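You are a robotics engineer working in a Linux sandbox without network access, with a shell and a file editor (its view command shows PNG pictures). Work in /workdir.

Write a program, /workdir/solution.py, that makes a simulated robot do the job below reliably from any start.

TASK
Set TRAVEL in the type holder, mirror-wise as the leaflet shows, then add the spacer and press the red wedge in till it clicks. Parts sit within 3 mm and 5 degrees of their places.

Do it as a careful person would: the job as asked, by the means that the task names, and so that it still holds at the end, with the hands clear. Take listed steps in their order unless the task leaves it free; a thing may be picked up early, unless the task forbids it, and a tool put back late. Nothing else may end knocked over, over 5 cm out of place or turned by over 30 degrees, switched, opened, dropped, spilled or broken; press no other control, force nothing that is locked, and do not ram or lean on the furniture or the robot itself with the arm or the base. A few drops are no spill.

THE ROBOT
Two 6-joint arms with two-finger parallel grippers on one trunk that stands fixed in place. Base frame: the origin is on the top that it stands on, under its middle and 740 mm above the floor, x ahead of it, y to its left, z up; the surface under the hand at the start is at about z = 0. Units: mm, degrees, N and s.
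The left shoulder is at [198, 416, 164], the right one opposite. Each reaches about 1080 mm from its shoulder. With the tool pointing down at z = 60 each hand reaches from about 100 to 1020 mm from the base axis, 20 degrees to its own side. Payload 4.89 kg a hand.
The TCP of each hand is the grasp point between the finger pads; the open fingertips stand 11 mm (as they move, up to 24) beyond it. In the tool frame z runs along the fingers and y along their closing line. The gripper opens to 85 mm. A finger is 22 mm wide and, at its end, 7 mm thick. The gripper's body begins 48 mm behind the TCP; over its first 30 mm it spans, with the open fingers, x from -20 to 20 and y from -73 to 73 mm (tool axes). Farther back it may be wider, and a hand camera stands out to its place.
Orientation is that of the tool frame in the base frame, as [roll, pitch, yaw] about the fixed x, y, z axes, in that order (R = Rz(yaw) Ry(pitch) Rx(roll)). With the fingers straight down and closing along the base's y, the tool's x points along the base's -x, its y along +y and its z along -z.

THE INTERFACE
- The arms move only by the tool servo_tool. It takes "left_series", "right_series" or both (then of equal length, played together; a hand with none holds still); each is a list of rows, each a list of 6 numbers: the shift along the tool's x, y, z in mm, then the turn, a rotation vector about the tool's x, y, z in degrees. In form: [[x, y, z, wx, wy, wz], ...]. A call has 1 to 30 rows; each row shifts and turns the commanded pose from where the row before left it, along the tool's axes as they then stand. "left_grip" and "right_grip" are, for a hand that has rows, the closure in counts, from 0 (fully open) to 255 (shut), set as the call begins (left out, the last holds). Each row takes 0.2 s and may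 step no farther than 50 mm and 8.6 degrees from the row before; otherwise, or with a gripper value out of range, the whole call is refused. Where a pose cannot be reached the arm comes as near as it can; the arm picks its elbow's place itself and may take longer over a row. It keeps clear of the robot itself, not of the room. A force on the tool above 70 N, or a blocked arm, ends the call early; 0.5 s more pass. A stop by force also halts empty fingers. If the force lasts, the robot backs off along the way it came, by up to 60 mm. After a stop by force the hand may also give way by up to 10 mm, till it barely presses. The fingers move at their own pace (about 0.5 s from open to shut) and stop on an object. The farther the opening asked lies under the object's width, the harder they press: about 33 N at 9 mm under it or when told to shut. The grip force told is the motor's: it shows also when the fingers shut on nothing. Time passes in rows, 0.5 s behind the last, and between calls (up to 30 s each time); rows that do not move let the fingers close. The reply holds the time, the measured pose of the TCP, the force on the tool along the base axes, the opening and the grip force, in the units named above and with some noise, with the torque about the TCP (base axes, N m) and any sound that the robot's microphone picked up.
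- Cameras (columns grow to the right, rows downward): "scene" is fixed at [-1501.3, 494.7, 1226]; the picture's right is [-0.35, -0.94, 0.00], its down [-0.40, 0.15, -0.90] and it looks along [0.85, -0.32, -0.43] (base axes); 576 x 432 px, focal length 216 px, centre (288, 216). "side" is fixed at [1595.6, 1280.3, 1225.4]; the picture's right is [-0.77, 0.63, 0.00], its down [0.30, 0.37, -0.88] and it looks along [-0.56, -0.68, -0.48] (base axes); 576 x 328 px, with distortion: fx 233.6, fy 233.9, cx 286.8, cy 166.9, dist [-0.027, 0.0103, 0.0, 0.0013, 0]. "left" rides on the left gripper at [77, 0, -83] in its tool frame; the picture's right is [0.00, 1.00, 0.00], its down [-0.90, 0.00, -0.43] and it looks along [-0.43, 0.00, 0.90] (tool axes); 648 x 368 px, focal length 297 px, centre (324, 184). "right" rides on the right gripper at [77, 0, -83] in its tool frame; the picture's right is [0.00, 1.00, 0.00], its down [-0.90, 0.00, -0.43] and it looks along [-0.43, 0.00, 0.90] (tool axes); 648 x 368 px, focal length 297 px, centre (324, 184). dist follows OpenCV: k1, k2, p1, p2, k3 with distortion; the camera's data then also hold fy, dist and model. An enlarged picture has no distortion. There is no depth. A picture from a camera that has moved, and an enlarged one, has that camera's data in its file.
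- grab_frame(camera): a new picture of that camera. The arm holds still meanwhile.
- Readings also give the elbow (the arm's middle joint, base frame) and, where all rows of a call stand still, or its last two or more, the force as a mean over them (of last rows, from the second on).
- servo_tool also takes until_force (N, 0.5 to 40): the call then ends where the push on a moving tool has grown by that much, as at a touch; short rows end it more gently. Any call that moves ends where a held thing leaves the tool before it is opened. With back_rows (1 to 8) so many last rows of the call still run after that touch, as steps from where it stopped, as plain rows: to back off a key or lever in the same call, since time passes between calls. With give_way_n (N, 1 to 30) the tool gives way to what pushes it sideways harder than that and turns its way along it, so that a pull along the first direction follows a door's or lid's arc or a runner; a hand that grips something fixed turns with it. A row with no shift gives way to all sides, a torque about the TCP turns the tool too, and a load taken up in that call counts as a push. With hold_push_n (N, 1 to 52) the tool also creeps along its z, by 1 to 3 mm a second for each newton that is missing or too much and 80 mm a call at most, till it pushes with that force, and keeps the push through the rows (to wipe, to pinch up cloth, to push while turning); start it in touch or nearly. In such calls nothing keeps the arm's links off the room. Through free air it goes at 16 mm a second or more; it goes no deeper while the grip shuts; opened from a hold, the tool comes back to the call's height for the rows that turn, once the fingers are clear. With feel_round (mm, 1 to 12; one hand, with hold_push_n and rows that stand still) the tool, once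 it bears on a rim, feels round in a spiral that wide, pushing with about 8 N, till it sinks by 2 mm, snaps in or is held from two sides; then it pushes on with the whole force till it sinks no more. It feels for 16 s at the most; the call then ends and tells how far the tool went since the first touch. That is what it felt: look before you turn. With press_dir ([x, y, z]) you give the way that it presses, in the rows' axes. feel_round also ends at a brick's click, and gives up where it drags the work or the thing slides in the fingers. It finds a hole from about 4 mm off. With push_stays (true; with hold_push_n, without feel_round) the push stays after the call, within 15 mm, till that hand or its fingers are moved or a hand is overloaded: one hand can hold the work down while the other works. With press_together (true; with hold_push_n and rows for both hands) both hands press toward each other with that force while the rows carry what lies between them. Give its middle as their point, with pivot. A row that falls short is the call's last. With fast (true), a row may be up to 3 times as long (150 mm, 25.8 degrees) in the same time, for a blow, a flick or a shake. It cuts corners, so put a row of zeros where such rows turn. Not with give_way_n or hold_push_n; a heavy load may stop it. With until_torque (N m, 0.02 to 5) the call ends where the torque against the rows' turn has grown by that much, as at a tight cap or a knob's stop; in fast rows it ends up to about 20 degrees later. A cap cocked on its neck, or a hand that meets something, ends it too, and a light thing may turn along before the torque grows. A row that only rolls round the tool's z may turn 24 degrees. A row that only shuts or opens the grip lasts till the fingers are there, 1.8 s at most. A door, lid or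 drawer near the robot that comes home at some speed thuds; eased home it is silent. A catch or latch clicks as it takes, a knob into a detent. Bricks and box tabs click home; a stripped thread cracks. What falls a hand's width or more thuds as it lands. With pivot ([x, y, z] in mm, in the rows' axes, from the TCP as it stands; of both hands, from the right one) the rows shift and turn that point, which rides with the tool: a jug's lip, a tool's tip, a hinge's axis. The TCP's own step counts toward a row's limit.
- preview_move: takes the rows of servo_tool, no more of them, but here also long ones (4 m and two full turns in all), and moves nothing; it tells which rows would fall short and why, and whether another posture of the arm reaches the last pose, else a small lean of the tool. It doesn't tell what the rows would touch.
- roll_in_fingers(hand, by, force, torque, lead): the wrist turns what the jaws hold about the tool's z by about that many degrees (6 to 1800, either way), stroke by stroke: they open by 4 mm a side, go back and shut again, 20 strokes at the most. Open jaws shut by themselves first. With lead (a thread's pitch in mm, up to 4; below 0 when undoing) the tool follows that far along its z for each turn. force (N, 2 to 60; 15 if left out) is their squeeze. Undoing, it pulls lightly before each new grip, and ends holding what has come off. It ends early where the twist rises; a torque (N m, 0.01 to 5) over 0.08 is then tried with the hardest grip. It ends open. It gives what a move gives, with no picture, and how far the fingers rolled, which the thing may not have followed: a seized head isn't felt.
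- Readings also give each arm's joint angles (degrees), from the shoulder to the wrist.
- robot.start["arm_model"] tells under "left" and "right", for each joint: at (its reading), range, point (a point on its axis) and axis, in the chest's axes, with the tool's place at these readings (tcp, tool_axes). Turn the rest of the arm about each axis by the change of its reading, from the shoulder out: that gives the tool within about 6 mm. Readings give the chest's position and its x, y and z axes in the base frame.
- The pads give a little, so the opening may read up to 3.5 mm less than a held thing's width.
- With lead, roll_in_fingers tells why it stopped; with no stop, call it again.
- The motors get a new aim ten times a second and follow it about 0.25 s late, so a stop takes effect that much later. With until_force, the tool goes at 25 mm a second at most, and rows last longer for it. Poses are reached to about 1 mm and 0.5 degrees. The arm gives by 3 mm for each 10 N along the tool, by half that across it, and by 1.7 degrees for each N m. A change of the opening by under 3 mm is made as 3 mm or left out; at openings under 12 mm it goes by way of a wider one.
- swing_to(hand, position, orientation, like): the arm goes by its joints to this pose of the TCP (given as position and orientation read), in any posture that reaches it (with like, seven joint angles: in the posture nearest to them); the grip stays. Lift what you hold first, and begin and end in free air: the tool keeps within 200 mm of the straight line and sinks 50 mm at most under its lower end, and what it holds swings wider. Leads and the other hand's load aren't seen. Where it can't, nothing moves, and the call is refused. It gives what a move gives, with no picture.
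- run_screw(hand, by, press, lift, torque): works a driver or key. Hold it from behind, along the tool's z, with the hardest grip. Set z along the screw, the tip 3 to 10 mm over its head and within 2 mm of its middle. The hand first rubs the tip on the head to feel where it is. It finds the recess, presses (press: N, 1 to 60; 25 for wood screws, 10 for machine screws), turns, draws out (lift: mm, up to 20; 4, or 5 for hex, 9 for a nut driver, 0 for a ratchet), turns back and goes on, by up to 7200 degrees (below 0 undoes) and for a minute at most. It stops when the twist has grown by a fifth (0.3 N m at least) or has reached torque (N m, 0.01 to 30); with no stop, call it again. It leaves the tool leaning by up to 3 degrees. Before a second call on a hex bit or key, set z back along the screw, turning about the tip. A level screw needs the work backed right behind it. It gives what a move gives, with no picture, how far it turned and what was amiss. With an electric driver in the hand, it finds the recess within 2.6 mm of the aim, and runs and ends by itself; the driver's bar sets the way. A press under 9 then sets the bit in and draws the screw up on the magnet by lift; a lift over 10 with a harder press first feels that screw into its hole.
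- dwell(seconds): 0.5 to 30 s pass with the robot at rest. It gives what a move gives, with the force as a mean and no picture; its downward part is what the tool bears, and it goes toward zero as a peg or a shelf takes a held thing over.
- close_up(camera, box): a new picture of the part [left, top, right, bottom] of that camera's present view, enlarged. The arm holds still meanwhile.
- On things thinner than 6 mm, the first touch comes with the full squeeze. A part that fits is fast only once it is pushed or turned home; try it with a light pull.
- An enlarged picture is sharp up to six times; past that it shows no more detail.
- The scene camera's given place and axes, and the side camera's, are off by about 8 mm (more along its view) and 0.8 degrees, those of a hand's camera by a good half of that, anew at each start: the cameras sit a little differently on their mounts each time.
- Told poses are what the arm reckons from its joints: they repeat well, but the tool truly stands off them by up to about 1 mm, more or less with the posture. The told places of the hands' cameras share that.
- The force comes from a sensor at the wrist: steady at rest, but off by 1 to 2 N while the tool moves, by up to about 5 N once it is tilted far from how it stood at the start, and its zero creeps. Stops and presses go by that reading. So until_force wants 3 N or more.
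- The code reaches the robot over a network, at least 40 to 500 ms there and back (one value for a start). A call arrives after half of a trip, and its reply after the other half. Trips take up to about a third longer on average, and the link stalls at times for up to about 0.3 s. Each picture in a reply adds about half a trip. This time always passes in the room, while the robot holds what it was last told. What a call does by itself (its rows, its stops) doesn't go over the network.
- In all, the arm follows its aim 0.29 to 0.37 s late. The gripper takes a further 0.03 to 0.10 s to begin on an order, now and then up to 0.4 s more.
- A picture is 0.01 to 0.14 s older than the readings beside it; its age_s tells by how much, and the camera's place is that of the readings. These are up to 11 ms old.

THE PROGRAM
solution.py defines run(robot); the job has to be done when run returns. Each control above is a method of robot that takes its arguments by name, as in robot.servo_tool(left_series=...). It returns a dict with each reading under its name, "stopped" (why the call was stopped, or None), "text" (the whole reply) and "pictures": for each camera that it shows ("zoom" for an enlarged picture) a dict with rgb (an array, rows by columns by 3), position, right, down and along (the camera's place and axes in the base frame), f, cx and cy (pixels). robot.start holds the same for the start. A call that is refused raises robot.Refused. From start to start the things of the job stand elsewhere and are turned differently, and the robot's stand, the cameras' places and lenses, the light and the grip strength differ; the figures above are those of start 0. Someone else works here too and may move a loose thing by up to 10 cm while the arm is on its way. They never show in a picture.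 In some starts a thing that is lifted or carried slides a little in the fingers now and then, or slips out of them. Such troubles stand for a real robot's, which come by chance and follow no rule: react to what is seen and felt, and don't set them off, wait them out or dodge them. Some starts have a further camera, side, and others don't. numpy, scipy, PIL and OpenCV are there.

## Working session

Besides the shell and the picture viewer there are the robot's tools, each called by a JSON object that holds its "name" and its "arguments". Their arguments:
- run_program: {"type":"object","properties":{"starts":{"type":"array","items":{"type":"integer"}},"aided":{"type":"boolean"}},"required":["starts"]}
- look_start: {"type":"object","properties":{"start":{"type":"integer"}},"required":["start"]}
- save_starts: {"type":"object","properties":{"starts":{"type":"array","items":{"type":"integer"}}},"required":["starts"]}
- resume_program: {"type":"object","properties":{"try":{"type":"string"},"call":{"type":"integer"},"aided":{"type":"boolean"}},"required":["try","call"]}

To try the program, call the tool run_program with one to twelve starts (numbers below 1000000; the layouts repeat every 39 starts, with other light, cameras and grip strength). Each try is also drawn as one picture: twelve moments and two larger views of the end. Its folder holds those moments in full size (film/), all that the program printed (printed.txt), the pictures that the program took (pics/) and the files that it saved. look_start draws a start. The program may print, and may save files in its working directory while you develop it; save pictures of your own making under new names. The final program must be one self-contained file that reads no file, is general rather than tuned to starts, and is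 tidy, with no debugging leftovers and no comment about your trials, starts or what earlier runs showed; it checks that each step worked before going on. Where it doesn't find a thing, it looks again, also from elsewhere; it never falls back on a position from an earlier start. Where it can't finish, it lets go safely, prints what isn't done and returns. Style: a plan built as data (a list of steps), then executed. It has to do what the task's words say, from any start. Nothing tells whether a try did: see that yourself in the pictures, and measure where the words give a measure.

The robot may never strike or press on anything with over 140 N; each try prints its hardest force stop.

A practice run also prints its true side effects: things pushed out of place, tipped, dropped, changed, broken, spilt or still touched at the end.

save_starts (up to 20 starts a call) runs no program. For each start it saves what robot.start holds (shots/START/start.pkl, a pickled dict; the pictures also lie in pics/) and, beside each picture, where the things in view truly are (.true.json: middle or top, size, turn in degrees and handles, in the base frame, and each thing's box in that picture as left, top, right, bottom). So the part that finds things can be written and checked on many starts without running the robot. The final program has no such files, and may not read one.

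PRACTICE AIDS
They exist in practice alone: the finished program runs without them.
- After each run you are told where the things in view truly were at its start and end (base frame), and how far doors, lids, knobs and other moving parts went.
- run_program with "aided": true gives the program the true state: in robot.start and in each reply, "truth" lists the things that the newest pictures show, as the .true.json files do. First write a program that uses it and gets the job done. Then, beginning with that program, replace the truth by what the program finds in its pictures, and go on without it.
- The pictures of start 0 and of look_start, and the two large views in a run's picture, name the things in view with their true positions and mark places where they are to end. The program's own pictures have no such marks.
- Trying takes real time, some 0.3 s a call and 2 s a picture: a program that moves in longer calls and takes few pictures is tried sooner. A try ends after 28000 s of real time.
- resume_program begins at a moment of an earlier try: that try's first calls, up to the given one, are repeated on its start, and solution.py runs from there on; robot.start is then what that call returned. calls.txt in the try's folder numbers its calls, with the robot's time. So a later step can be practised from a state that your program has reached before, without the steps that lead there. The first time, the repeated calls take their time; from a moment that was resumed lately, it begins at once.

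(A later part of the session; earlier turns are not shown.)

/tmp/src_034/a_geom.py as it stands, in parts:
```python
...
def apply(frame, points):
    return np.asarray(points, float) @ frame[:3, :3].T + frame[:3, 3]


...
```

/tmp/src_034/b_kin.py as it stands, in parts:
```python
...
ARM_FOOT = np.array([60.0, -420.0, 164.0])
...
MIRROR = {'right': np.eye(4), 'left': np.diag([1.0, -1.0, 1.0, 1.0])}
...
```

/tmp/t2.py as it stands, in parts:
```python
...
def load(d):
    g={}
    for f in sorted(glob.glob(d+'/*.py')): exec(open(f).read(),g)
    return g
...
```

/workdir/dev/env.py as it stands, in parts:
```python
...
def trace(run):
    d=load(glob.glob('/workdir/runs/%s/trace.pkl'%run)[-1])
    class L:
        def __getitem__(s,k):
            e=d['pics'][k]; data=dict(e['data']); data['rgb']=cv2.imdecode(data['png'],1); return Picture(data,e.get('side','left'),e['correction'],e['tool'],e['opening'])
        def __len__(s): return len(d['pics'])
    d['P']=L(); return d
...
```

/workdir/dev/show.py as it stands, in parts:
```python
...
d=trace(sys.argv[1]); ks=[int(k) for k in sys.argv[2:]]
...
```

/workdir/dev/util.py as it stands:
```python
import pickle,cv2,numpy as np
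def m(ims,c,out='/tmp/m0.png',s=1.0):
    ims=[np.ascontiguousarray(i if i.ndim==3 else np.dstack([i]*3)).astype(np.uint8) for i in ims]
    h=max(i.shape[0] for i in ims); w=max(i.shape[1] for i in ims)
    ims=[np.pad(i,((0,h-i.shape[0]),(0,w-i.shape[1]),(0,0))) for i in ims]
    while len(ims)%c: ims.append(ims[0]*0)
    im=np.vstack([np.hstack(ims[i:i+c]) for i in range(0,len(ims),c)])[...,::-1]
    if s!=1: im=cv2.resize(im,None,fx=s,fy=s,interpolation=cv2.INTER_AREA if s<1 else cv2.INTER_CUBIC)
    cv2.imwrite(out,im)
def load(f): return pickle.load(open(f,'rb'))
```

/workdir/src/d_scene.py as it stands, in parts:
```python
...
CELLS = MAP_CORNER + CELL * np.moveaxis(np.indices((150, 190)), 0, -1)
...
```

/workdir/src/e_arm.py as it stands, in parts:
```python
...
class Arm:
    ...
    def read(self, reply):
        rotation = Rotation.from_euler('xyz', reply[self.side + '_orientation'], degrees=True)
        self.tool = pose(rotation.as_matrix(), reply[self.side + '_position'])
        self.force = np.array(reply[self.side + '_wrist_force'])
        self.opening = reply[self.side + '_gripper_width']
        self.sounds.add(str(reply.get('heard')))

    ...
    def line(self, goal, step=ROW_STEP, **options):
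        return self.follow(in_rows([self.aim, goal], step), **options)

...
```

{"name": "run_program", "arguments": {"starts": [65,105,73,79,102,115,97,101,49,52,46,113], "aided": true}}

```text
start 65: the program ran to its end; ended at 1258 s after 627 calls; force stops 0; side effects: none; picture: runs/037_start65/film.png
truly, at the start (base frame, mm): brass letter t type middle [215.0, 632.0, 17.0], turned -83.0 degrees; brass letter r type middle [273.0, 512.0, 17.0], turned 97.0 degrees; brass letter a type middle [300.0, 642.0, 17.0], turned 97.0 degrees; brass letter v type middle [220.0, 590.0, 17.0], turned -83.0 degrees; brass letter e type middle [306.0, 601.0, 17.0], turned -83.0 degrees; brass letter l type middle [258.0, 637.0, 17.0], turned 7.0 degrees; red locking wedge middle [138.0, 94.0, 4.0], turned 47.0 degrees; wooden thumb middle [235.0, -39.0, 44.0], turned -90.0 degrees; wooden palm middle [370.0, -163.0, 57.0], turned -90.0 degrees; passport cover middle [360.0, 85.0, 5.0], turned -94.0 degrees; medium wooden finger middle [235.0, -89.0, 50.0], turned -90.0 degrees; foil order slip middle [485.0, 80.0, 0.0], turned -96.0 degrees; short wooden finger middle [235.0, -135.0, 42.0], turned -90.0 degrees; long wooden finger middle [235.0, -181.0, 56.0], turned -90.0 degrees; palm block middle [370.0, -168.0, 15.0], turned -90.0 degrees; finger block middle [235.0, -135.0, 10.0], turned -90.0 degrees
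truly, at the end (base frame, mm): brass letter t type middle [270.0, 340.0, 38.0], turned -90.0 degrees; brass letter r type middle [270.0, 356.0, 38.0], turned -90.0 degrees; brass letter a type middle [270.0, 372.0, 38.0], turned -90.0 degrees; brass letter v type middle [270.0, 388.0, 38.0], turned -90.0 degrees; brass letter e type middle [270.0, 404.0, 38.0], turned -90.0 degrees; brass letter l type middle [270.0, 418.0, 38.0], turned -90.0 degrees; steel spacer middle [270.0, 431.0, 36.0], turned 90.0 degrees; red locking wedge middle [270.0, 446.0, 37.0], turned -90.0 degrees; brass letter y type middle [231.0, 507.0, 17.0], turned -83.0 degrees; brass letter k type middle [316.0, 517.0, 17.0], turned 7.0 degrees; foil stamp leaflet middle [486.0, 403.0, 133.0], turned -86.0 degrees; brass letter p type middle [268.0, 554.0, 17.0], turned -83.0 degrees; brass letter w type middle [225.0, 548.0, 17.0], turned 97.0 degrees; brass letter f type middle [311.0, 559.0, 17.0], turned -83.0 degrees; type case middle [266.0, 574.0, 6.0], turned -83.0 degrees; brass letter n type middle [263.0, 595.0, 17.0], turned -83.0 degrees
set the L: stopped in row 6 (left hand): the held thing left the tool; the commanded pose is now the measured one
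set the L: stopped in row 6 (left hand): the held thing left the tool; the commanded pose is now the measured one
set the L: it did not stay as it was put
set the spacer: stopped in row 4 (right hand): the held thing left the tool; the commanded pose is now the measured one
set the wedge: stopped in row 6 (right hand): the held thing left the tool; the commanded pose is now the measured one
set the wedge: stopped in row 6 (right hand): the held thing left the tool; the commanded pose is now the measured one
set the wedge: stopped in row 6 (right hand): the held thing left the tool; the commanded pose is now the measured one
set the wedge: stopped in row 4 (right hand): the held thing left the tool; the commanded pose is now the measured one
set the wedge: stopped in row 5 (right hand): the held thing left the tool; the commanded pose is now the measured one
TRAVEL is set and the wedge has clicked in.
208 pics 1007s cpu 101 rss 395

start 105: the program ran to its end; ended at 1168 s after 474 calls; force stops 0; side effects: none; picture: runs/037_start105/film.png
truly, at the start (base frame, mm): brass letter r type middle [204.0, 640.0, 17.0], turned 91.0 degrees; brass letter a type middle [244.0, 767.0, 17.0], turned 91.0 degrees; brass letter e type middle [245.0, 725.0, 17.0], turned -89.0 degrees; brass letter l type middle [201.0, 766.0, 17.0], turned 1.0 degrees; steel spacer middle [209.0, 382.0, 10.0], turned -103.0 degrees; red locking wedge middle [339.0, 442.0, 4.0], turned -178.0 degrees; wooden palm middle [370.0, -113.0, 57.0], turned -90.0 degrees; foil order slip middle [485.0, 130.0, 0.0], turned -96.0 degrees; foil stamp leaflet middle [504.0, 438.0, 133.0], turned -91.0 degrees; passport cover middle [360.0, 135.0, 5.0], turned -94.0 degrees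; palm block middle [370.0, -118.0, 15.0], turned -90.0 degrees; brass letter k type middle [247.0, 641.0, 17.0], turned 1.0 degrees; brass letter f type middle [246.0, 683.0, 17.0], turned -89.0 degrees; finger block middle [235.0, -85.0, 10.0], turned -90.0 degrees; brass letter p type middle [203.0, 682.0, 17.0], turned -89.0 degrees; brass letter w type middle [160.0, 681.0, 17.0], turned 91.0 degrees
truly, at the end (base frame, mm): brass letter t type middle [270.0, 390.0, 38.0], turned -90.0 degrees; brass letter r type middle [270.0, 406.0, 38.0], turned -90.0 degrees; brass letter a type middle [270.0, 422.0, 38.0], turned -90.0 degrees; brass letter v type middle [270.0, 438.0, 38.0], turned -90.0 degrees; brass letter e type middle [270.0, 454.0, 38.0], turned -90.0 degrees; brass letter l type middle [270.0, 468.0, 38.0], turned -90.0 degrees; steel spacer middle [270.0, 481.0, 36.0], turned 90.0 degrees; red locking wedge middle [270.0, 496.0, 37.0], turned -90.0 degrees; brass letter k type middle [247.0, 641.0, 17.0], turned 1.0 degrees; brass letter f type middle [246.0, 683.0, 17.0], turned -89.0 degrees; brass letter y type middle [161.0, 639.0, 17.0], turned -89.0 degrees; brass letter p type middle [203.0, 682.0, 17.0], turned -89.0 degrees; brass letter w type middle [160.0, 681.0, 17.0], turned 91.0 degrees; type case middle [202.0, 703.0, 6.0], turned -89.0 degrees; brass letter n type middle [202.0, 724.0, 17.0], turned -89.0 degrees; foil stamp leaflet middle [504.0, 438.0, 133.0], turned -91.0 degrees
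set the wedge: the arm cannot get there
set the wedge: the arm cannot get there
TRAVEL is set and the wedge has clicked in.
118 pics 965s cpu 151 rss 241

start 73: the program ran to its end; ended at 923 s after 373 calls; force stops 0; side effects: none; picture: runs/037_start73/film.png
truly, at the start (base frame, mm): brass letter a type middle [234.0, 648.0, 17.0], turned 97.0 degrees; brass letter e type middle [239.0, 606.0, 17.0], turned -83.0 degrees; passport cover middle [360.0, 85.0, 5.0], turned -94.0 degrees; wooden palm middle [370.0, -163.0, 57.0], turned -90.0 degrees; foil order slip middle [485.0, 80.0, 0.0], turned -96.0 degrees; palm block middle [370.0, -168.0, 15.0], turned -90.0 degrees; long wooden finger middle [235.0, -181.0, 56.0], turned -90.0 degrees; finger block middle [235.0, -135.0, 10.0], turned -90.0 degrees; foil stamp leaflet middle [476.0, 402.0, 133.0], turned -74.0 degrees
truly, at the end (base frame, mm): brass letter t type middle [270.0, 340.0, 38.0], turned -90.0 degrees; brass letter r type middle [270.0, 356.0, 38.0], turned -90.0 degrees; brass letter a type middle [270.0, 372.0, 38.0], turned -90.0 degrees; brass letter v type middle [270.0, 388.0, 38.0], turned -90.0 degrees; brass letter e type middle [270.0, 404.0, 38.0], turned -90.0 degrees; brass letter l type middle [270.0, 418.0, 38.0], turned -90.0 degrees; steel spacer middle [270.0, 431.0, 36.0], turned -90.0 degrees; red locking wedge middle [270.0, 446.0, 37.0], turned -90.0 degrees; brass letter k type middle [250.0, 523.0, 17.0], turned 7.0 degrees; brass letter y type middle [164.0, 513.0, 17.0], turned -83.0 degrees; foil stamp leaflet middle [476.0, 402.0, 133.0], turned -74.0 degrees; brass letter p type middle [202.0, 559.0, 17.0], turned -83.0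 degrees; brass letter f type middle [244.0, 565.0, 17.0], turned -83.0 degrees; brass letter w type middle [159.0, 554.0, 17.0], turned 97.0 degrees; type case middle [199.0, 580.0, 6.0], turned -83.0 degrees; brass letter n type middle [197.0, 601.0, 17.0], turned -83.0 degrees
set the T: it is no longer where it was
TRAVEL is set and the wedge has clicked in.
103 pics 727s cpu 28 rss 241

start 79: the program ran to its end; ended at 426 s after 234 calls; force stops 0; side effects: none; picture: runs/037_start79/film.png
truly, at the start (base frame, mm): brass letter t type middle [357.0, 439.0, 17.0], turned -106.0 degrees; brass letter r type middle [364.0, 306.0, 17.0], turned 74.0 degrees; brass letter a type middle [440.0, 415.0, 17.0], turned 74.0 degrees; brass letter v type middle [346.0, 399.0, 17.0], turned -106.0 degrees; brass letter e type middle [428.0, 375.0, 17.0], turned -106.0 degrees; brass letter l type middle [398.0, 427.0, 17.0], turned -16.0 degrees; red locking wedge middle [168.0, 180.0, 4.0], turned 29.0 degrees; brass letter n type middle [387.0, 387.0, 17.0], turned -106.0 degrees; type case middle [381.0, 367.0, 6.0], turned -106.0 degrees; brass letter p type middle [375.0, 347.0, 17.0], turned -106.0 degrees; brass letter f type middle [417.0, 335.0, 17.0], turned -106.0 degrees; brass letter w type middle [334.0, 358.0, 17.0], turned 74.0 degrees; brass letter k type middle [405.0, 294.0, 17.0], turned -16.0 degrees; brass letter y type middle [323.0, 318.0, 17.0], turned -106.0 degrees
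truly, at the end (base frame, mm): brass letter t type middle [219.0, 120.0, 38.0], turned -135.0 degrees; brass letter r type middle [230.0, 131.0, 38.0], turned -135.0 degrees; brass letter a type middle [242.0, 143.0, 38.0], turned -135.0 degrees; brass letter v type middle [254.0, 154.0, 38.0], turned -135.0 degrees; brass letter e type middle [264.0, 165.0, 38.0], turned -135.0 degrees; brass letter l type middle [274.0, 176.0, 38.0], turned -135.0 degrees; steel spacer middle [284.0, 185.0, 36.0], turned -135.0 degrees; red locking wedge middle [294.0, 195.0, 37.0], turned -135.0 degrees; foil stamp leaflet middle [461.0, 89.0, 133.0], turned -137.0 degrees; brass letter y type middle [323.0, 318.0, 17.0], turned -106.0 degrees; brass letter k type middle [405.0, 294.0, 17.0], turned -16.0 degrees; brass letter w type middle [334.0, 358.0, 17.0], turned 74.0 degrees; brass letter p type middle [375.0, 347.0, 17.0], turned -106.0 degrees; brass letter f type middle [417.0, 335.0, 17.0], turned -106.0 degrees; type case middle [381.0, 367.0, 6.0], turned -106.0 degrees; brass letter n type middle [387.0, 387.0, 17.0], turned -106.0 degrees
TRAVEL is set and the wedge has clicked in.
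72 pics 373s cpu 15 rss 206

start 102: the program ran to its end; ended at 812 s after 364 calls; force stops 0; side effects: none; picture: runs/037_start102/film.png
truly, at the start (base frame, mm): brass letter t type middle [154.0, 706.0, 17.0], turned -82.0 degrees; brass letter r type middle [214.0, 588.0, 17.0], turned 98.0 degrees; brass letter a type middle [239.0, 718.0, 17.0], turned 98.0 degrees; brass letter v type middle [160.0, 665.0, 17.0], turned -82.0 degrees; brass letter e type middle [245.0, 677.0, 17.0], turned -82.0 degrees; brass letter l type middle [197.0, 712.0, 17.0], turned 8.0 degrees; brass letter n type middle [202.0, 671.0, 17.0], turned -82.0 degrees; brass letter f type middle [251.0, 635.0, 17.0], turned -82.0 degrees; brass letter p type middle [208.0, 629.0, 17.0], turned -82.0 degrees; type case middle [205.0, 650.0, 6.0], turned -82.0 degrees; brass letter k type middle [257.0, 594.0, 17.0], turned 8.0 degrees; brass letter w type middle [166.0, 623.0, 17.0], turned 98.0 degrees; wooden palm middle [320.0, -113.0, 57.0], turned -90.0 degrees; foil stamp leaflet middle [453.0, 529.0, 133.0], turned -79.0 degrees; brass letter y type middle [171.0, 582.0, 17.0], turned -82.0 degrees; foil order slip middle [435.0, 130.0, 0.0], turned -96.0 degrees
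truly, at the end (base frame, mm): brass letter t type middle [220.0, 390.0, 38.0], turned -90.0 degrees; brass letter r type middle [220.0, 406.0, 38.0], turned -90.0 degrees; brass letter a type middle [220.0, 422.0, 38.0], turned -90.0 degrees; brass letter v type middle [220.0, 438.0, 38.0], turned -90.0 degrees; brass letter e type middle [220.0, 454.0, 38.0], turned -90.0 degrees; brass letter l type middle [220.0, 468.0, 38.0], turned -90.0 degrees; steel spacer middle [220.0, 481.0, 36.0], turned -90.0 degrees; red locking wedge middle [220.0, 496.0, 37.0], turned -90.0 degrees; brass letter y type middle [171.0, 582.0, 17.0], turned -82.0 degrees; brass letter k type middle [257.0, 594.0, 17.0], turned 8.0 degrees; foil stamp leaflet middle [453.0, 529.0, 133.0], turned -79.0 degrees; brass letter p type middle [208.0, 629.0, 17.0], turned -82.0 degrees; brass letter w type middle [166.0, 623.0, 17.0], turned 98.0 degrees; brass letter f type middle [251.0, 635.0, 17.0], turned -82.0 degrees; type case middle [205.0, 650.0, 6.0], turned -82.0 degrees; brass letter n type middle [202.0, 671.0, 17.0], turned -82.0 degrees
TRAVEL is set and the wedge has clicked in.
95 pics 626s cpu 26 rss 241

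start 115: the program ran to its end; ended at 2058 s after 606 calls; force stops 0; side effects: none; picture: runs/037_start115/film.png
truly, at the start (base frame, mm): brass letter t type middle [244.0, 727.0, 17.0], turned -123.0 degrees; brass letter r type middle [212.0, 598.0, 17.0], turned 57.0 degrees; brass letter a type middle [316.0, 681.0, 17.0], turned 57.0 degrees; brass letter v type middle [221.0, 692.0, 17.0], turned -123.0 degrees; brass letter e type middle [294.0, 645.0, 17.0], turned -123.0 degrees; brass letter l type middle [280.0, 704.0, 17.0], turned -33.0 degrees; steel spacer middle [276.0, 349.0, 10.0], turned -131.0 degrees; passport cover middle [310.0, 135.0, 5.0], turned -94.0 degrees; foil order slip middle [435.0, 130.0, 0.0], turned -96.0 degrees; wooden palm middle [320.0, -113.0, 57.0], turned -90.0 degrees; palm block middle [320.0, -118.0, 15.0], turned -90.0 degrees; brass letter n type middle [257.0, 669.0, 17.0], turned -123.0 degrees; finger block middle [185.0, -85.0, 10.0], turned -90.0 degrees; type case middle [246.0, 651.0, 6.0], turned -123.0 degrees; brass letter w type middle [199.0, 656.0, 17.0], turned 57.0 degrees; brass letter p type middle [235.0, 633.0, 17.0], turned -123.0 degrees
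truly, at the end (base frame, mm): brass letter t type middle [220.0, 390.0, 38.0], turned -90.0 degrees; brass letter r type middle [220.0, 406.0, 38.0], turned -90.0 degrees; brass letter a type middle [220.0, 422.0, 38.0], turned -90.0 degrees; brass letter v type middle [220.0, 439.0, 38.0], turned -90.0 degrees; brass letter e type middle [220.0, 455.0, 38.0], turned -90.0 degrees; brass letter l type middle [167.0, 406.0, 9.0], turned -171.0 degrees; steel spacer middle [276.0, 349.0, 10.0], turned -131.0 degrees; red locking wedge middle [166.0, 299.0, 4.0], turned -39.0 degrees; brass letter k type middle [249.0, 575.0, 17.0], turned -33.0 degrees; brass letter y type middle [176.0, 621.0, 17.0], turned -123.0 degrees; brass letter f type middle [271.0, 610.0, 17.0], turned -123.0 degrees; brass letter p type middle [235.0, 633.0, 17.0], turned -123.0 degrees; brass letter w type middle [199.0, 656.0, 17.0], turned 57.0 degrees; type case middle [246.0, 651.0, 6.0], turned -123.0 degrees; brass letter n type middle [257.0, 669.0, 17.0], turned -123.0 degrees; foil stamp leaflet middle [495.0, 439.0, 133.0], turned -89.0 degrees
set the R: the fingers are 5.6 mm apart: the part is not squarely between them
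set the R: stopped in row 12 (right hand): the held thing left the tool; the commanded pose is now the measured one
set the E: stopped in row 6 (left hand): the held thing left the tool; the commanded pose is now the measured one
set the L: stopped in row 12 (right hand): the held thing left the tool; the commanded pose is now the measured one
set the L: stopped in row 13 (left hand): the held thing left the tool; the commanded pose is now the measured one
set the L: the arm cannot get there
set the L: the arm cannot get there
set the L: the arm cannot get there
set the L: the arm cannot get there
set the L: the arm cannot get there
set the L: the arm cannot get there
set the L: the arm cannot get there
set the L: the arm cannot get there
set the L: the arm cannot get there
set the L: no grip will take it to its place
set the L: the arm cannot get there
set the L: the arm cannot get there
set the L: the arm cannot get there
set the L: the arm cannot get there
set the L: the arm cannot get there
set the L: the arm cannot get there
set the L: the arm cannot get there
Not done: set the L; set the spacer; check the word and the spacer; set the wedge; press the wedge in till it clicks; check the locked holder
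203 pics 3198s cpu 1970 rss 396

start 97: the program ran to its end; ended at 694 s after 331 calls; force stops 0; side effects: none; picture: runs/037_start97/film.png
truly, at the start (base frame, mm): brass letter t type middle [262.0, 736.0, 17.0], turned -71.0 degrees; brass letter r type middle [344.0, 631.0, 17.0], turned 109.0 degrees; brass letter a type middle [344.0, 764.0, 17.0], turned 109.0 degrees; brass letter v type middle [276.0, 696.0, 17.0], turned -71.0 degrees; brass letter e type middle [357.0, 724.0, 17.0], turned -71.0 degrees; brass letter l type middle [303.0, 750.0, 17.0], turned 19.0 degrees; red locking wedge middle [367.0, 221.0, 4.0], turned -59.0 degrees; foil stamp leaflet middle [560.0, 451.0, 133.0], turned -88.0 degrees; brass letter k type middle [385.0, 644.0, 17.0], turned 19.0 degrees; brass letter y type middle [303.0, 617.0, 17.0], turned -71.0 degrees; brass letter p type middle [330.0, 670.0, 17.0], turned -71.0 degrees; brass letter f type middle [371.0, 684.0, 17.0], turned -71.0 degrees; brass letter w type middle [290.0, 656.0, 17.0], turned 109.0 degrees; type case middle [323.0, 690.0, 6.0], turned -71.0 degrees; brass letter n type middle [317.0, 710.0, 17.0], turned -71.0 degrees; wooden palm middle [370.0, -113.0, 57.0], turned -90.0 degrees
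truly, at the end (base frame, mm): brass letter t type middle [270.0, 390.0, 38.0], turned -90.0 degrees; brass letter r type middle [270.0, 406.0, 38.0], turned -90.0 degrees; brass letter a type middle [270.0, 422.0, 38.0], turned -90.0 degrees; brass letter v type middle [270.0, 438.0, 38.0], turned -90.0 degrees; brass letter e type middle [270.0, 454.0, 38.0], turned -90.0 degrees; brass letter l type middle [270.0, 468.0, 38.0], turned -90.0 degrees; steel spacer middle [270.0, 481.0, 36.0], turned 90.0 degrees; red locking wedge middle [270.0, 496.0, 37.0], turned -90.0 degrees; brass letter y type middle [303.0, 617.0, 17.0], turned -71.0 degrees; brass letter w type middle [290.0, 656.0, 17.0], turned 109.0 degrees; brass letter k type middle [385.0, 645.0, 17.0], turned 19.0 degrees; brass letter p type middle [330.0, 670.0, 17.0], turned -71.0 degrees; foil stamp leaflet middle [560.0, 451.0, 133.0], turned -88.0 degrees; brass letter f type middle [371.0, 684.0, 17.0], turned -71.0 degrees; type case middle [323.0, 690.0, 6.0], turned -71.0 degrees; brass letter n type middle [317.0, 710.0, 17.0], turned -71.0 degrees
TRAVEL is set and the wedge has clicked in.
92 pics 550s cpu 24 rss 237

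start 101: the program ran to its end; ended at 1319 s after 639 calls; force stops 0; side effects: none; picture: runs/037_start101/film.png
truly, at the start (base frame, mm): brass letter a type middle [223.0, 674.0, 17.0], turned 92.0 degrees; brass letter e type middle [224.0, 632.0, 17.0], turned -88.0 degrees; steel spacer middle [273.0, 224.0, 10.0], turned 57.0 degrees; passport cover middle [360.0, 85.0, 5.0], turned -94.0 degrees; foil order slip middle [485.0, 80.0, 0.0], turned -96.0 degrees; wooden palm middle [370.0, -163.0, 57.0], turned -90.0 degrees; palm block middle [370.0, -168.0, 15.0], turned -90.0 degrees; finger block middle [235.0, -135.0, 10.0], turned -90.0 degrees; foil stamp leaflet middle [557.0, 425.0, 133.0], turned -88.0 degrees
truly, at the end (base frame, mm): brass letter t type middle [270.0, 340.0, 38.0], turned -90.0 degrees; brass letter r type middle [270.0, 356.0, 38.0], turned -90.0 degrees; brass letter a type middle [270.0, 372.0, 38.0], turned -90.0 degrees; brass letter v type middle [270.0, 388.0, 38.0], turned -90.0 degrees; brass letter e type middle [270.0, 404.0, 38.0], turned -90.0 degrees; brass letter l type middle [270.0, 418.0, 38.0], turned -90.0 degrees; steel spacer middle [270.0, 431.0, 36.0], turned -90.0 degrees; red locking wedge middle [270.0, 446.0, 37.0], turned -90.0 degrees; brass letter k type middle [227.0, 548.0, 17.0], turned 2.0 degrees; brass letter f type middle [225.0, 590.0, 17.0], turned -88.0 degrees; brass letter p type middle [182.0, 588.0, 17.0], turned -88.0 degrees; brass letter w type middle [139.0, 587.0, 17.0], turned 92.0 degrees; foil stamp leaflet middle [557.0, 425.0, 133.0], turned -88.0 degrees; type case middle [182.0, 609.0, 6.0], turned -88.0 degrees; brass letter n type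 middle [181.0, 630.0, 17.0], turned -88.0 degrees; passport cover middle [360.0, 85.0, 5.0], turned -94.0 degrees
set the A: stopped in row 6 (left hand): the held thing left the tool; the commanded pose is now the measured one
set the A: stopped in row 6 (left hand): the held thing left the tool; the commanded pose is now the measured one
set the V: stopped in row 30 (left hand): the held thing left the tool; the commanded pose is now the measured one
set the V: it has shifted
set the V: stopped in row 6 (left hand): the held thing left the tool; the commanded pose is now the measured one
set the E: stopped in row 23 (left hand): the held thing left the tool; the commanded pose is now the measured one
set the E: the arm fell short of its aim
set the E: it did not stay as it was put
set the wedge: stopped in row 6 (right hand): the held thing left the tool; the commanded pose is now the measured one
TRAVEL is set and the wedge has clicked in.
205 pics 1027s cpu 96 rss 341

start 49: the program ran to its end; ended at 612 s after 279 calls; force stops 0; side effects: hand rest was pushed out of place; picture: runs/037_start49/film.png
truly, at the start (base frame, mm): brass letter t type middle [373.0, 462.0, 17.0], turned -144.0 degrees; brass letter a type middle [423.0, 392.0, 17.0], turned 36.0 degrees; brass letter v type middle [339.0, 437.0, 17.0], turned -144.0 degrees; brass letter e type middle [389.0, 368.0, 17.0], turned -144.0 degrees; brass letter l type middle [398.0, 427.0, 17.0], turned -54.0 degrees; foil stamp leaflet middle [479.0, 73.0, 133.0], turned -153.0 degrees
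truly, at the end (base frame, mm): brass letter t type middle [219.0, 120.0, 38.0], turned -135.0 degrees; brass letter r type middle [230.0, 131.0, 38.0], turned -135.0 degrees; brass letter a type middle [242.0, 143.0, 38.0], turned -135.0 degrees; brass letter v type middle [254.0, 154.0, 38.0], turned -135.0 degrees; brass letter e type middle [264.0, 165.0, 38.0], turned -135.0 degrees; brass letter l type middle [274.0, 176.0, 38.0], turned -135.0 degrees; steel spacer middle [284.0, 185.0, 36.0], turned 45.0 degrees; red locking wedge middle [294.0, 195.0, 37.0], turned -135.0 degrees; brass letter k type middle [321.0, 319.0, 17.0], turned -54.0 degrees; foil stamp leaflet middle [479.0, 73.0, 133.0], turned -153.0 degrees; brass letter f type middle [355.0, 343.0, 17.0], turned -144.0 degrees; brass letter p type middle [330.0, 378.0, 17.0], turned -144.0 degrees; brass letter y type middle [270.0, 388.0, 17.0], turned -144.0 degrees; type case middle [347.0, 390.0, 6.0], turned -144.0 degrees; brass letter w type middle [305.0, 413.0, 17.0], turned 36.0 degrees; brass letter n type middle [364.0, 403.0, 17.0], turned -144.0 degrees
set the spacer: stopped in row 30 (right hand): the arm was blocked; the commanded pose is now the measured one
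set the spacer: stopped in row 15 (right hand): the arm was blocked (upper arm on something outside); the commanded pose is now the measured one
TRAVEL is set and the wedge has clicked in.
85 pics 510s cpu 30 rss 250

start 52: the program ran to its end; ended at 530 s after 263 calls; force stops 0; side effects: none; picture: runs/037_start52/film.png
truly, at the start (base frame, mm): brass letter t type middle [333.0, 488.0, 17.0], turned -111.0 degrees; brass letter r type middle [328.0, 355.0, 17.0], turned 69.0 degrees; brass letter a type middle [413.0, 458.0, 17.0], turned 69.0 degrees; brass letter v type middle [318.0, 449.0, 17.0], turned -111.0 degrees; brass letter e type middle [398.0, 418.0, 17.0], turned -111.0 degrees; brass letter l type middle [373.0, 473.0, 17.0], turned -21.0 degrees; red locking wedge middle [109.0, 143.0, 4.0], turned 102.0 degrees; foil stamp leaflet middle [520.0, 37.0, 133.0], turned -134.0 degrees
truly, at the end (base frame, mm): brass letter t type middle [219.0, 120.0, 38.0], turned -135.0 degrees; brass letter r type middle [230.0, 131.0, 38.0], turned -135.0 degrees; brass letter a type middle [242.0, 143.0, 38.0], turned -135.0 degrees; brass letter v type middle [254.0, 154.0, 38.0], turned -135.0 degrees; brass letter e type middle [264.0, 165.0, 38.0], turned -135.0 degrees; brass letter l type middle [274.0, 176.0, 38.0], turned -135.0 degrees; steel spacer middle [284.0, 185.0, 36.0], turned 45.0 degrees; red locking wedge middle [294.0, 195.0, 37.0], turned -135.0 degrees; brass letter k type middle [368.0, 340.0, 17.0], turned -21.0 degrees; brass letter y type middle [288.0, 371.0, 17.0], turned -111.0 degrees; foil stamp leaflet middle [520.0, 37.0, 133.0], turned -134.0 degrees; brass letter p type middle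 [343.0, 395.0, 17.0], turned -111.0 degrees; brass letter f type middle [383.0, 379.0, 17.0], turned -111.0 degrees; brass letter w type middle [303.0, 410.0, 17.0], turned 69.0 degrees; type case middle [350.0, 414.0, 6.0], turned -111.0 degrees; brass letter n type middle [358.0, 434.0, 17.0], turned -111.0 degrees
TRAVEL is set and the wedge has clicked in.
72 pics 466s cpu 39 rss 211

start 46: the program ran to its end; ended at 569 s after 318 calls; force stops 0; side effects: none; picture: runs/037_start46/film.png
truly, at the start (base frame, mm): brass letter t type middle [298.0, 586.0, 17.0], turned -84.0 degrees; brass letter r type middle [355.0, 465.0, 17.0], turned 96.0 degrees; brass letter a type middle [384.0, 595.0, 17.0], turned 96.0 degrees; brass letter v type middle [303.0, 544.0, 17.0], turned -84.0 degrees; brass letter e type middle [388.0, 553.0, 17.0], turned -84.0 degrees; brass letter l type middle [341.0, 590.0, 17.0], turned 6.0 degrees; passport cover middle [410.0, 35.0, 5.0], turned -94.0 degrees; foil order slip middle [535.0, 30.0, 0.0], turned -96.0 degrees; wooden thumb middle [285.0, -89.0, 44.0], turned -90.0 degrees; medium wooden finger middle [285.0, -139.0, 50.0], turned -90.0 degrees; wooden palm middle [420.0, -213.0, 57.0], turned -90.0 degrees; short wooden finger middle [285.0, -185.0, 42.0], turned -90.0 degrees; foil stamp leaflet middle [564.0, 399.0, 133.0], turned -88.0 degrees; palm block middle [420.0, -218.0, 15.0], turned -90.0 degrees; finger block middle [285.0, -185.0, 10.0], turned -90.0 degrees; long wooden finger middle [285.0, -231.0, 56.0], turned -90.0 degrees
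truly, at the end (base frame, mm): brass letter t type middle [320.0, 290.0, 38.0], turned -90.0 degrees; brass letter r type middle [320.0, 306.0, 38.0], turned -90.0 degrees; brass letter a type middle [320.0, 322.0, 38.0], turned -90.0 degrees; brass letter v type middle [320.0, 338.0, 38.0], turned -90.0 degrees; brass letter e type middle [320.0, 354.0, 38.0], turned -90.0 degrees; brass letter l type middle [320.0, 368.0, 38.0], turned -90.0 degrees; steel spacer middle [320.0, 381.0, 36.0], turned 90.0 degrees; red locking wedge middle [320.0, 396.0, 37.0], turned -90.0 degrees; brass letter y type middle [312.0, 460.0, 17.0], turned -84.0 degrees; brass letter k type middle [398.0, 470.0, 17.0], turned 6.0 degrees; brass letter w type middle [307.0, 502.0, 17.0], turned 96.0 degrees; brass letter p type middle [350.0, 507.0, 17.0], turned -84.0 degrees; brass letter f type middle [393.0, 512.0, 17.0], turned -84.0 degrees; type case middle [348.0, 528.0, 6.0], turned -84.0 degrees; foil stamp leaflet middle [564.0, 399.0, 133.0], turned -88.0 degrees; brass letter n type middle [346.0, 549.0, 17.0], turned -84.0 degrees
set the spacer: stopped in row 6 (right hand): the held thing left the tool; the commanded pose is now the measured one
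TRAVEL is set and the wedge has clicked in.
103 pics 479s cpu 30 rss 251

start 113: the program ran to its end; ended at 551 s after 262 calls; force stops 0; side effects: none; picture: runs/037_start113/film.png
truly, at the start (base frame, mm): brass letter t type middle [447.0, 371.0, 17.0], turned -118.0 degrees; brass letter r type middle [426.0, 239.0, 17.0], turned 62.0 degrees; brass letter a type middle [523.0, 330.0, 17.0], turned 62.0 degrees; brass letter v type middle [428.0, 334.0, 17.0], turned -118.0 degrees; brass letter e type middle [504.0, 293.0, 17.0], turned -118.0 degrees; brass letter l type middle [485.0, 351.0, 17.0], turned -28.0 degrees; steel spacer middle [162.0, 106.0, 10.0], turned 10.0 degrees; red locking wedge middle [-85.0, 25.0, 4.0], turned 95.0 degrees; foil stamp leaflet middle [541.0, 20.0, 133.0], turned -136.0 degrees; brass letter n type middle [466.0, 314.0, 17.0], turned -118.0 degrees; brass letter w type middle [408.0, 297.0, 17.0], turned 62.0 degrees; brass letter p type middle [446.0, 276.0, 17.0], turned -118.0 degrees; type case middle [456.0, 295.0, 6.0], turned -118.0 degrees; brass letter y type middle [388.0, 260.0, 17.0], turned -118.0 degrees; brass letter f type middle [484.0, 256.0, 17.0], turned -118.0 degrees; brass letter k type middle [464.0, 219.0, 17.0], turned -28.0 degrees
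truly, at the end (base frame, mm): brass letter t type middle [219.0, 120.0, 38.0], turned -135.0 degrees; brass letter r type middle [230.0, 131.0, 38.0], turned -135.0 degrees; brass letter a type middle [242.0, 143.0, 38.0], turned -135.0 degrees; brass letter v type middle [254.0, 154.0, 38.0], turned -135.0 degrees; brass letter e type middle [264.0, 165.0, 38.0], turned -135.0 degrees; brass letter l type middle [275.0, 175.0, 38.0], turned -135.0 degrees; steel spacer middle [284.0, 185.0, 36.0], turned 45.0 degrees; red locking wedge middle [294.0, 195.0, 37.0], turned -135.0 degrees; brass letter y type middle [388.0, 260.0, 17.0], turned -118.0 degrees; brass letter w type middle [408.0, 297.0, 17.0], turned 62.0 degrees; brass letter k type middle [464.0, 219.0, 17.0], turned -28.0 degrees; brass letter p type middle [446.0, 276.0, 17.0], turned -118.0 degrees; brass letter f type middle [484.0, 256.0, 17.0], turned -118.0 degrees; type case middle [456.0, 295.0, 6.0], turned -118.0 degrees; brass letter n type middle [466.0, 314.0, 17.0], turned -118.0 degrees; foil stamp leaflet middle [541.0, 20.0, 133.0], turned -136.0 degrees
TRAVEL is set and the wedge has clicked in.
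78 pics 473s cpu 28 rss 226
```

```bash
cd /workdir; cat dev/lg.sh dev/tr.sh dev/env.py dev/show.py; grep -n "TROUBLE\|STEP" runs/037_start49/log.txt | cut -c1-200; dev/tr.sh 037_start49 "blocked" 12 6 | cut -c1-260
```

```text
#!/bin/bash
# compact log: dev/lg.sh RUN from to
sed -n "$2,$3p" /workdir/runs/$1/log.txt | grep -v "    pic \|  resight" | sed -e 's/stopped in row \([0-9]*\) ([a-z]* hand): /STOP /; s/; the commanded.*//; s/the force on the tool changed.*/touch/; s/ miss \[[^]]*\]//; s/open None //; s/{} //; s/until_force/uf/; s/  */ /g; s/\[ /[/g; s/\. / /g; s/\.\]/]/g' | cut -c1-190
#!/bin/bash
# dev/tr.sh RUN PATTERN before after : log round a trouble
for n in $(grep -n "TROUBLE.*$2" /workdir/runs/$1/log.txt | cut -d: -f1); do /workdir/dev/lg.sh $1 $((n-$3)) $((n+$4)); echo ----; done
import pickle,glob,time,sys,os
sys.path.insert(0,'/workdir/dev')
from util import m, load
for f in sorted(glob.glob('/workdir/src/*.py')): exec(compile(open(f).read(),f,'exec'))
np.set_printoptions(suppress=True,linewidth=170,precision=2)
def draw(pic,edges,at,im=None,col=(255,255,0)):
    im=pic.rgb.copy() if im is None else im
    sh,px,n=pic.edge_view(edges,at)
    for p in px: cv2.circle(im,tuple((p*8).round().astype(int)),7,col,-1,cv2.LINE_AA,3)
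    return im
def yaw_of(T): return np.degrees(np.arctan2(T[1,0],T[0,0]))
def g1(start):
    d=load(sorted(glob.glob('/workdir/runs/*_start%d/g1.pkl'%start))[-1])
    d['pics']=[(e['tag'],Picture(e['data'],'left',d['correction'],e['tool'],e['opening'])) for e in d['log']]
    return d
G1=[1,24,3,10,23,27,13,19,35,7]
def trace(run):
    d=load(glob.glob('/workdir/runs/%s/trace.pkl'%run)[-1])
    class L:
        def __getitem__(s,k):
            e=d['pics'][k]; data=dict(e['data']); data['rgb']=cv2.imdecode(data['png'],1); return Picture(data,e.get('side','left'),e['correction'],e['tool'],e['opening'])
        def __len__(s): return len(d['pics'])
    d['P']=L(); return d
def E(pos,eul): return pose(Rotation.from_euler('xyz',eul,degrees=True).as_matrix(),pos)
PS=make_parts(); PN={p.name:p for p in PS}

def reach_margin(side,tool): return Room([],0,np.full(CELLS.shape[:2],-300.),dict(left=180,right=180)).margins(side,tool,hand_points(25)).reach
exec(open('/workdir/dev/env.py').read())
d=trace(sys.argv[1]); ks=[int(k) for k in sys.argv[2:]]
m([cv2.putText(d['P'][k].rgb.copy(),str(k),(5,25),0,.8,(255,255,0),2) for k in ks],2 if len(ks)<5 else 3,s=1 if len(ks)<5 else .75)
1:   0.1 STEP find the holder call 0
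126:  44.9 STEP find the parts call 23
178: 120.4 STEP set the T call 65
206: 146.0 STEP set the R call 80
235: 175.5 STEP set the A call 96
265: 207.9 STEP set the V call 113
294: 235.2 STEP set the E call 129
323: 262.4 STEP set the L call 145
351: 288.2 STEP set the spacer call 160
358: 304.3 TROUBLE set the spacer stopped in row 30 (right hand): the arm was blocked; the commanded pose is now the measured one
359: 304.3 STEP recover call 164
362: 305.2 STEP set the spacer call 165
366: 309.2 TROUBLE set the spacer stopped in row 15 (right hand): the arm was blocked (upper arm on something outside); the commanded pose is now the measured one
367: 309.2 STEP recover call 166
370: 310.3 STEP set the spacer call 167
458: 353.6 STEP set the spacer call 192
492: 396.1 STEP check the word and the spacer call 214
511: 399.8 STEP set the wedge call 217
535: 438.2 STEP set the wedge call 230
560: 463.1 STEP set the wedge call 244
588: 490.3 STEP press the wedge in till it clicks call 260
607: 506.5 STEP check the locked holder call 275
628: 509.5 STEP take the hands clear call 278
 286.6 send left 1 open 24.0 -> [277.4 179.2 63.9][-179.8 0 44.8] F [0.1 -0.3 -0.3] w 23.9 slot [1.35 -0.87 0.81] 
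 287.5 send left 4 -> [277.9 178.9 113.5][-179.8 0 44.8] F [-0.2 -0.9 -0.9] w 23.9 
 288.2 confirms pic58 L Fit([275.5 176.3 25.9][0 0 -135.1] 0.90 74) leg 0.87 True [0.25 -0.41 0.01 0 0 -0.1 ]
 288.2 STEP set the spacer call 160
 288.2 advance spacer
 288.5 next_move -> [right,[43.8 208.9 0.4][0 -0 123],G([0 0 31.1][180 0 90] w12 c0),[170 250 -0.1][0 0 120]]
 293.0 send left 30 -> [393.4 587.9 328.4][179.9 0 154.5] F [0.1 -0.8 -0.5] w 23.9 
 296.8 send left 30 -> [-152.1 799.8 366.8][180 0.3 -67.9] F [0.3 -0.3 -0.8] w 23.9 
 298.7 send left 11 -> [-334.6 650 379 ][-179.9 0.1 -22.1] F [-0.1 -1.1 -0.3] w 23.9 
 304.3 send right 30 open 85.0 -> [378.4 10.1 329.3][179.8 -0.4 -56.4] F [-0.3 -1 -0.2] w 85.1 STOP the arm was blocked
 304.3 TROUBLE set the spacer STOP the arm was blocked
 304.3 STEP recover call 164
 304.3 recover 
 305.2 send right 1 -> [378.4 10.1 329.2][179.8 -0.4 -56.4] F [-0.1 -1 -0.2] w 85.1 
 305.2 STEP set the spacer call 165
 305.2 advance spacer
 305.4 next_move -> [right,[43.8 208.9 0.4][0 -0 123],G([0 0 31.1][180 0 90] w12 c0),[170 250 -0.1][0 0 120]]
----
 293.0 send left 30 -> [393.4 587.9 328.4][179.9 0 154.5] F [0.1 -0.8 -0.5] w 23.9 
 296.8 send left 30 -> [-152.1 799.8 366.8][180 0.3 -67.9] F [0.3 -0.3 -0.8] w 23.9 
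 298.7 send left 11 -> [-334.6 650 379 ][-179.9 0.1 -22.1] F [-0.1 -1.1 -0.3] w 23.9 
 304.3 send right 30 open 85.0 -> [378.4 10.1 329.3][179.8 -0.4 -56.4] F [-0.3 -1 -0.2] w 85.1 STOP the arm was blocked
 304.3 TROUBLE set the spacer STOP the arm was blocked
 304.3 STEP recover call 164
 304.3 recover 
 305.2 send right 1 -> [378.4 10.1 329.2][179.8 -0.4 -56.4] F [-0.1 -1 -0.2] w 85.1 
 305.2 STEP set the spacer call 165
 305.2 advance spacer
 305.4 next_move -> [right,[43.8 208.9 0.4][0 -0 123],G([0 0 31.1][180 0 90] w12 c0),[170 250 -0.1][0 0 120]]
 309.2 send right 20 open 85.0 -> [289.8 132.3 304.7][179.8 -0.3 -9.9] F [0.6 -0.9 0.3] w 85.1 STOP the arm was blocked (upper arm on something outside)
 309.2 TROUBLE set the spacer STOP the arm was blocked (upper arm on something outside)
 309.2 STEP recover call 166
 309.2 recover 
 310.3 send right 1 -> [289.8 132.2 304.8][179.8 -0.2 -10 ] F [0.5 -0.9 0.4] w 85.1 
 310.3 STEP set the spacer call 167
 310.3 advance spacer
 310.5 next_move -> [right,[43.8 208.9 0.4][0 -0 123],G([0 0 31.1][180 0 90] w12 c0),[170 250 -0.1][0 0 120]]
----
```

View /workdir/runs/037_start49/film.png

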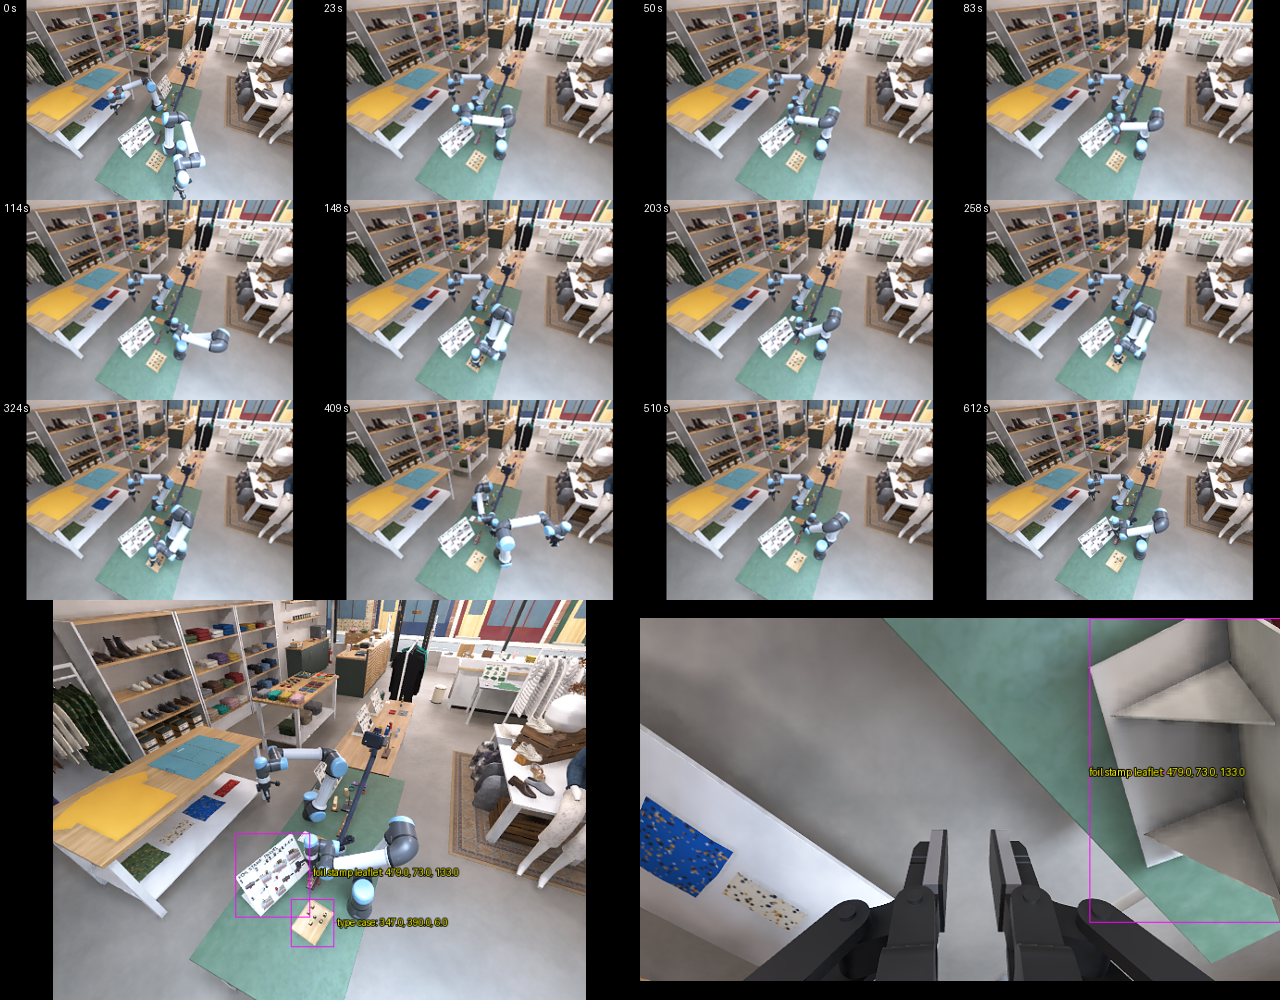

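```bash
cd /workdir; python - <<'E'
exec(open('dev/env.py').read())
import glob
for run in sorted(glob.glob('runs/037_*'))+sorted(glob.glob('runs/035_*')):
    try: d=load(run+'/trace.pkl')
    except Exception as e: continue
    bare=d['bare']; out=[]
    for side in MIRROR:
        behind = CELLS - apply(MIRROR[side], ARM_FOOT)[:2]
        out.append(bare[(behind[..., 0] < -360) & (np.abs(behind[..., 1]) < 300)].sum())
    s=int(run.split('start')[1]); print(run,s%39,out,d['holder'][:2,3].round())
E
python dev/show.py 037_start49 0 1 2 3
```

```text
runs/037_start101 23 [np.int64(0), np.int64(0)] [270. 391.]
runs/037_start102 24 [np.int64(0), np.int64(0)] [219. 440.]
runs/037_start105 27 [np.int64(0), np.int64(0)] [271. 440.]
runs/037_start113 35 [np.int64(746), np.int64(1)] [254. 155.]
runs/037_start115 37 [np.int64(0), np.int64(5)] [220. 441.]
runs/037_start46 7 [np.int64(0), np.int64(0)] [319. 340.]
runs/037_start49 10 [np.int64(77), np.int64(1)] [255. 157.]
runs/037_start52 13 [np.int64(273), np.int64(2)] [254. 156.]
runs/037_start65 26 [np.int64(0), np.int64(8)] [269. 390.]
runs/037_start73 34 [np.int64(0), np.int64(0)] [270. 391.]
runs/037_start79 1 [np.int64(328), np.int64(0)] [254. 156.]
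runs/037_start97 19 [np.int64(0), np.int64(9)] [268. 440.]
runs/035_start44 5 [np.int64(337), np.int64(0)] [255. 156.]
runs/035_start48 9 [np.int64(0), np.int64(1)] [320. 340.]
runs/035_start58 19 [np.int64(0), np.int64(7)] [269. 439.]
runs/035_start61 22 [np.int64(0), np.int64(0)] [270. 341.]
runs/035_start62 23 [np.int64(0), np.int64(3)] [271. 390.]
runs/035_start63 24 [np.int64(0), np.int64(0)] [220. 441.]
runs/035_start64 25 [np.int64(0), np.int64(13)] [269. 390.]
runs/035_start66 27 [np.int64(11), np.int64(0)] [271. 441.]
runs/035_start68 29 [np.int64(0), np.int64(41)] [270. 391.]
runs/035_start74 35 [np.int64(760), np.int64(3)] [253. 156.]
runs/035_start76 37 [np.int64(0), np.int64(0)] [220. 439.]
```

View /tmp/m0.png

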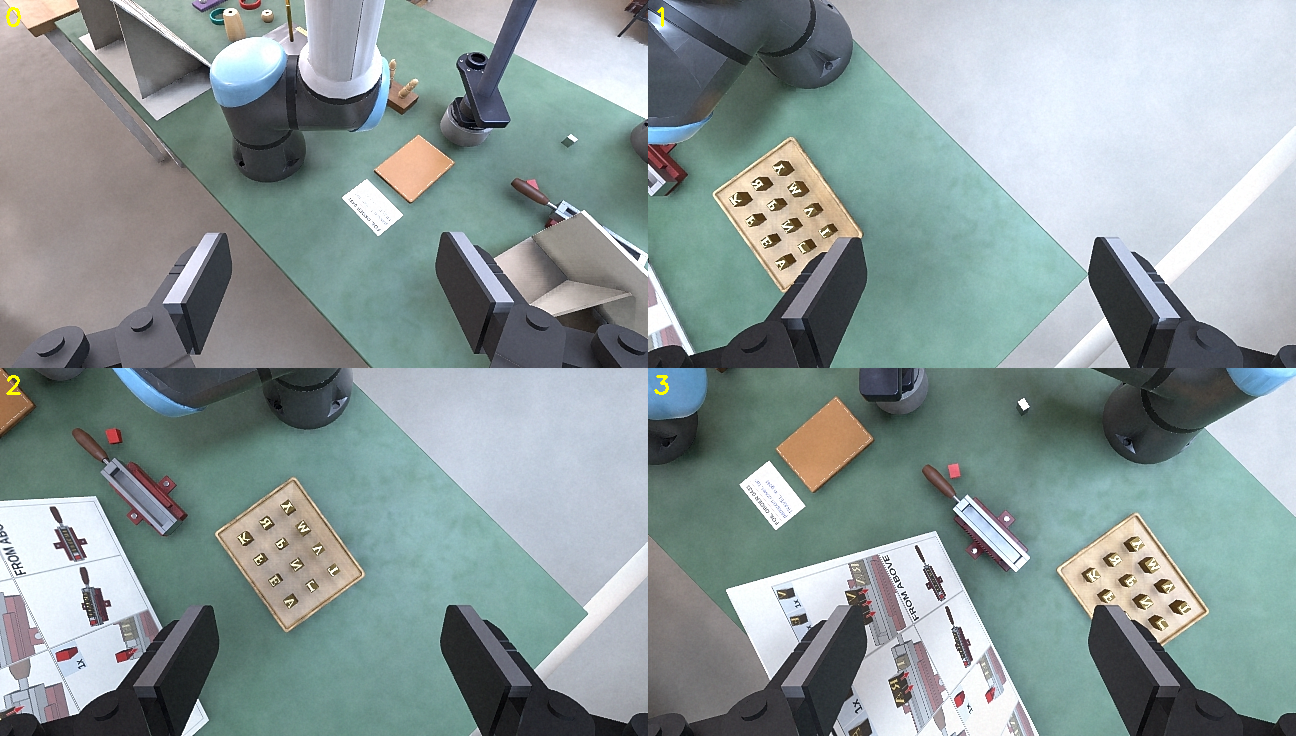

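```bash
cd /workdir; python - <<'E'
exec(open('dev/env.py').read())
import glob
ims=[]
for run in sorted(glob.glob('runs/037_*')):
    d=load(run+'/trace.pkl')
    bare=d['bare']; im=np.dstack([bare*0,bare*200,bare*0]).astype(np.uint8)
    h=np.clip(d['heights'],0,300); im[...,0]=(h/300*120).astype(np.uint8)
    im=cv2.resize(im,None,fx=2,fy=2,interpolation=cv2.INTER_NEAREST)
    for s in (1,-1): cv2.circle(im,(int((s*420+700)/5),int((60+500)/5)),17,(255,255,255),1)
    cv2.line(im,(0,int(200/5)),(380,int(200/5)),(255,255,0),1)
    cv2.putText(im,run[-8:],(5,290),0,.6,(255,255,0),1); ims.append(im)
m(ims,4,s=1)
E
```

```text
(no output)
```

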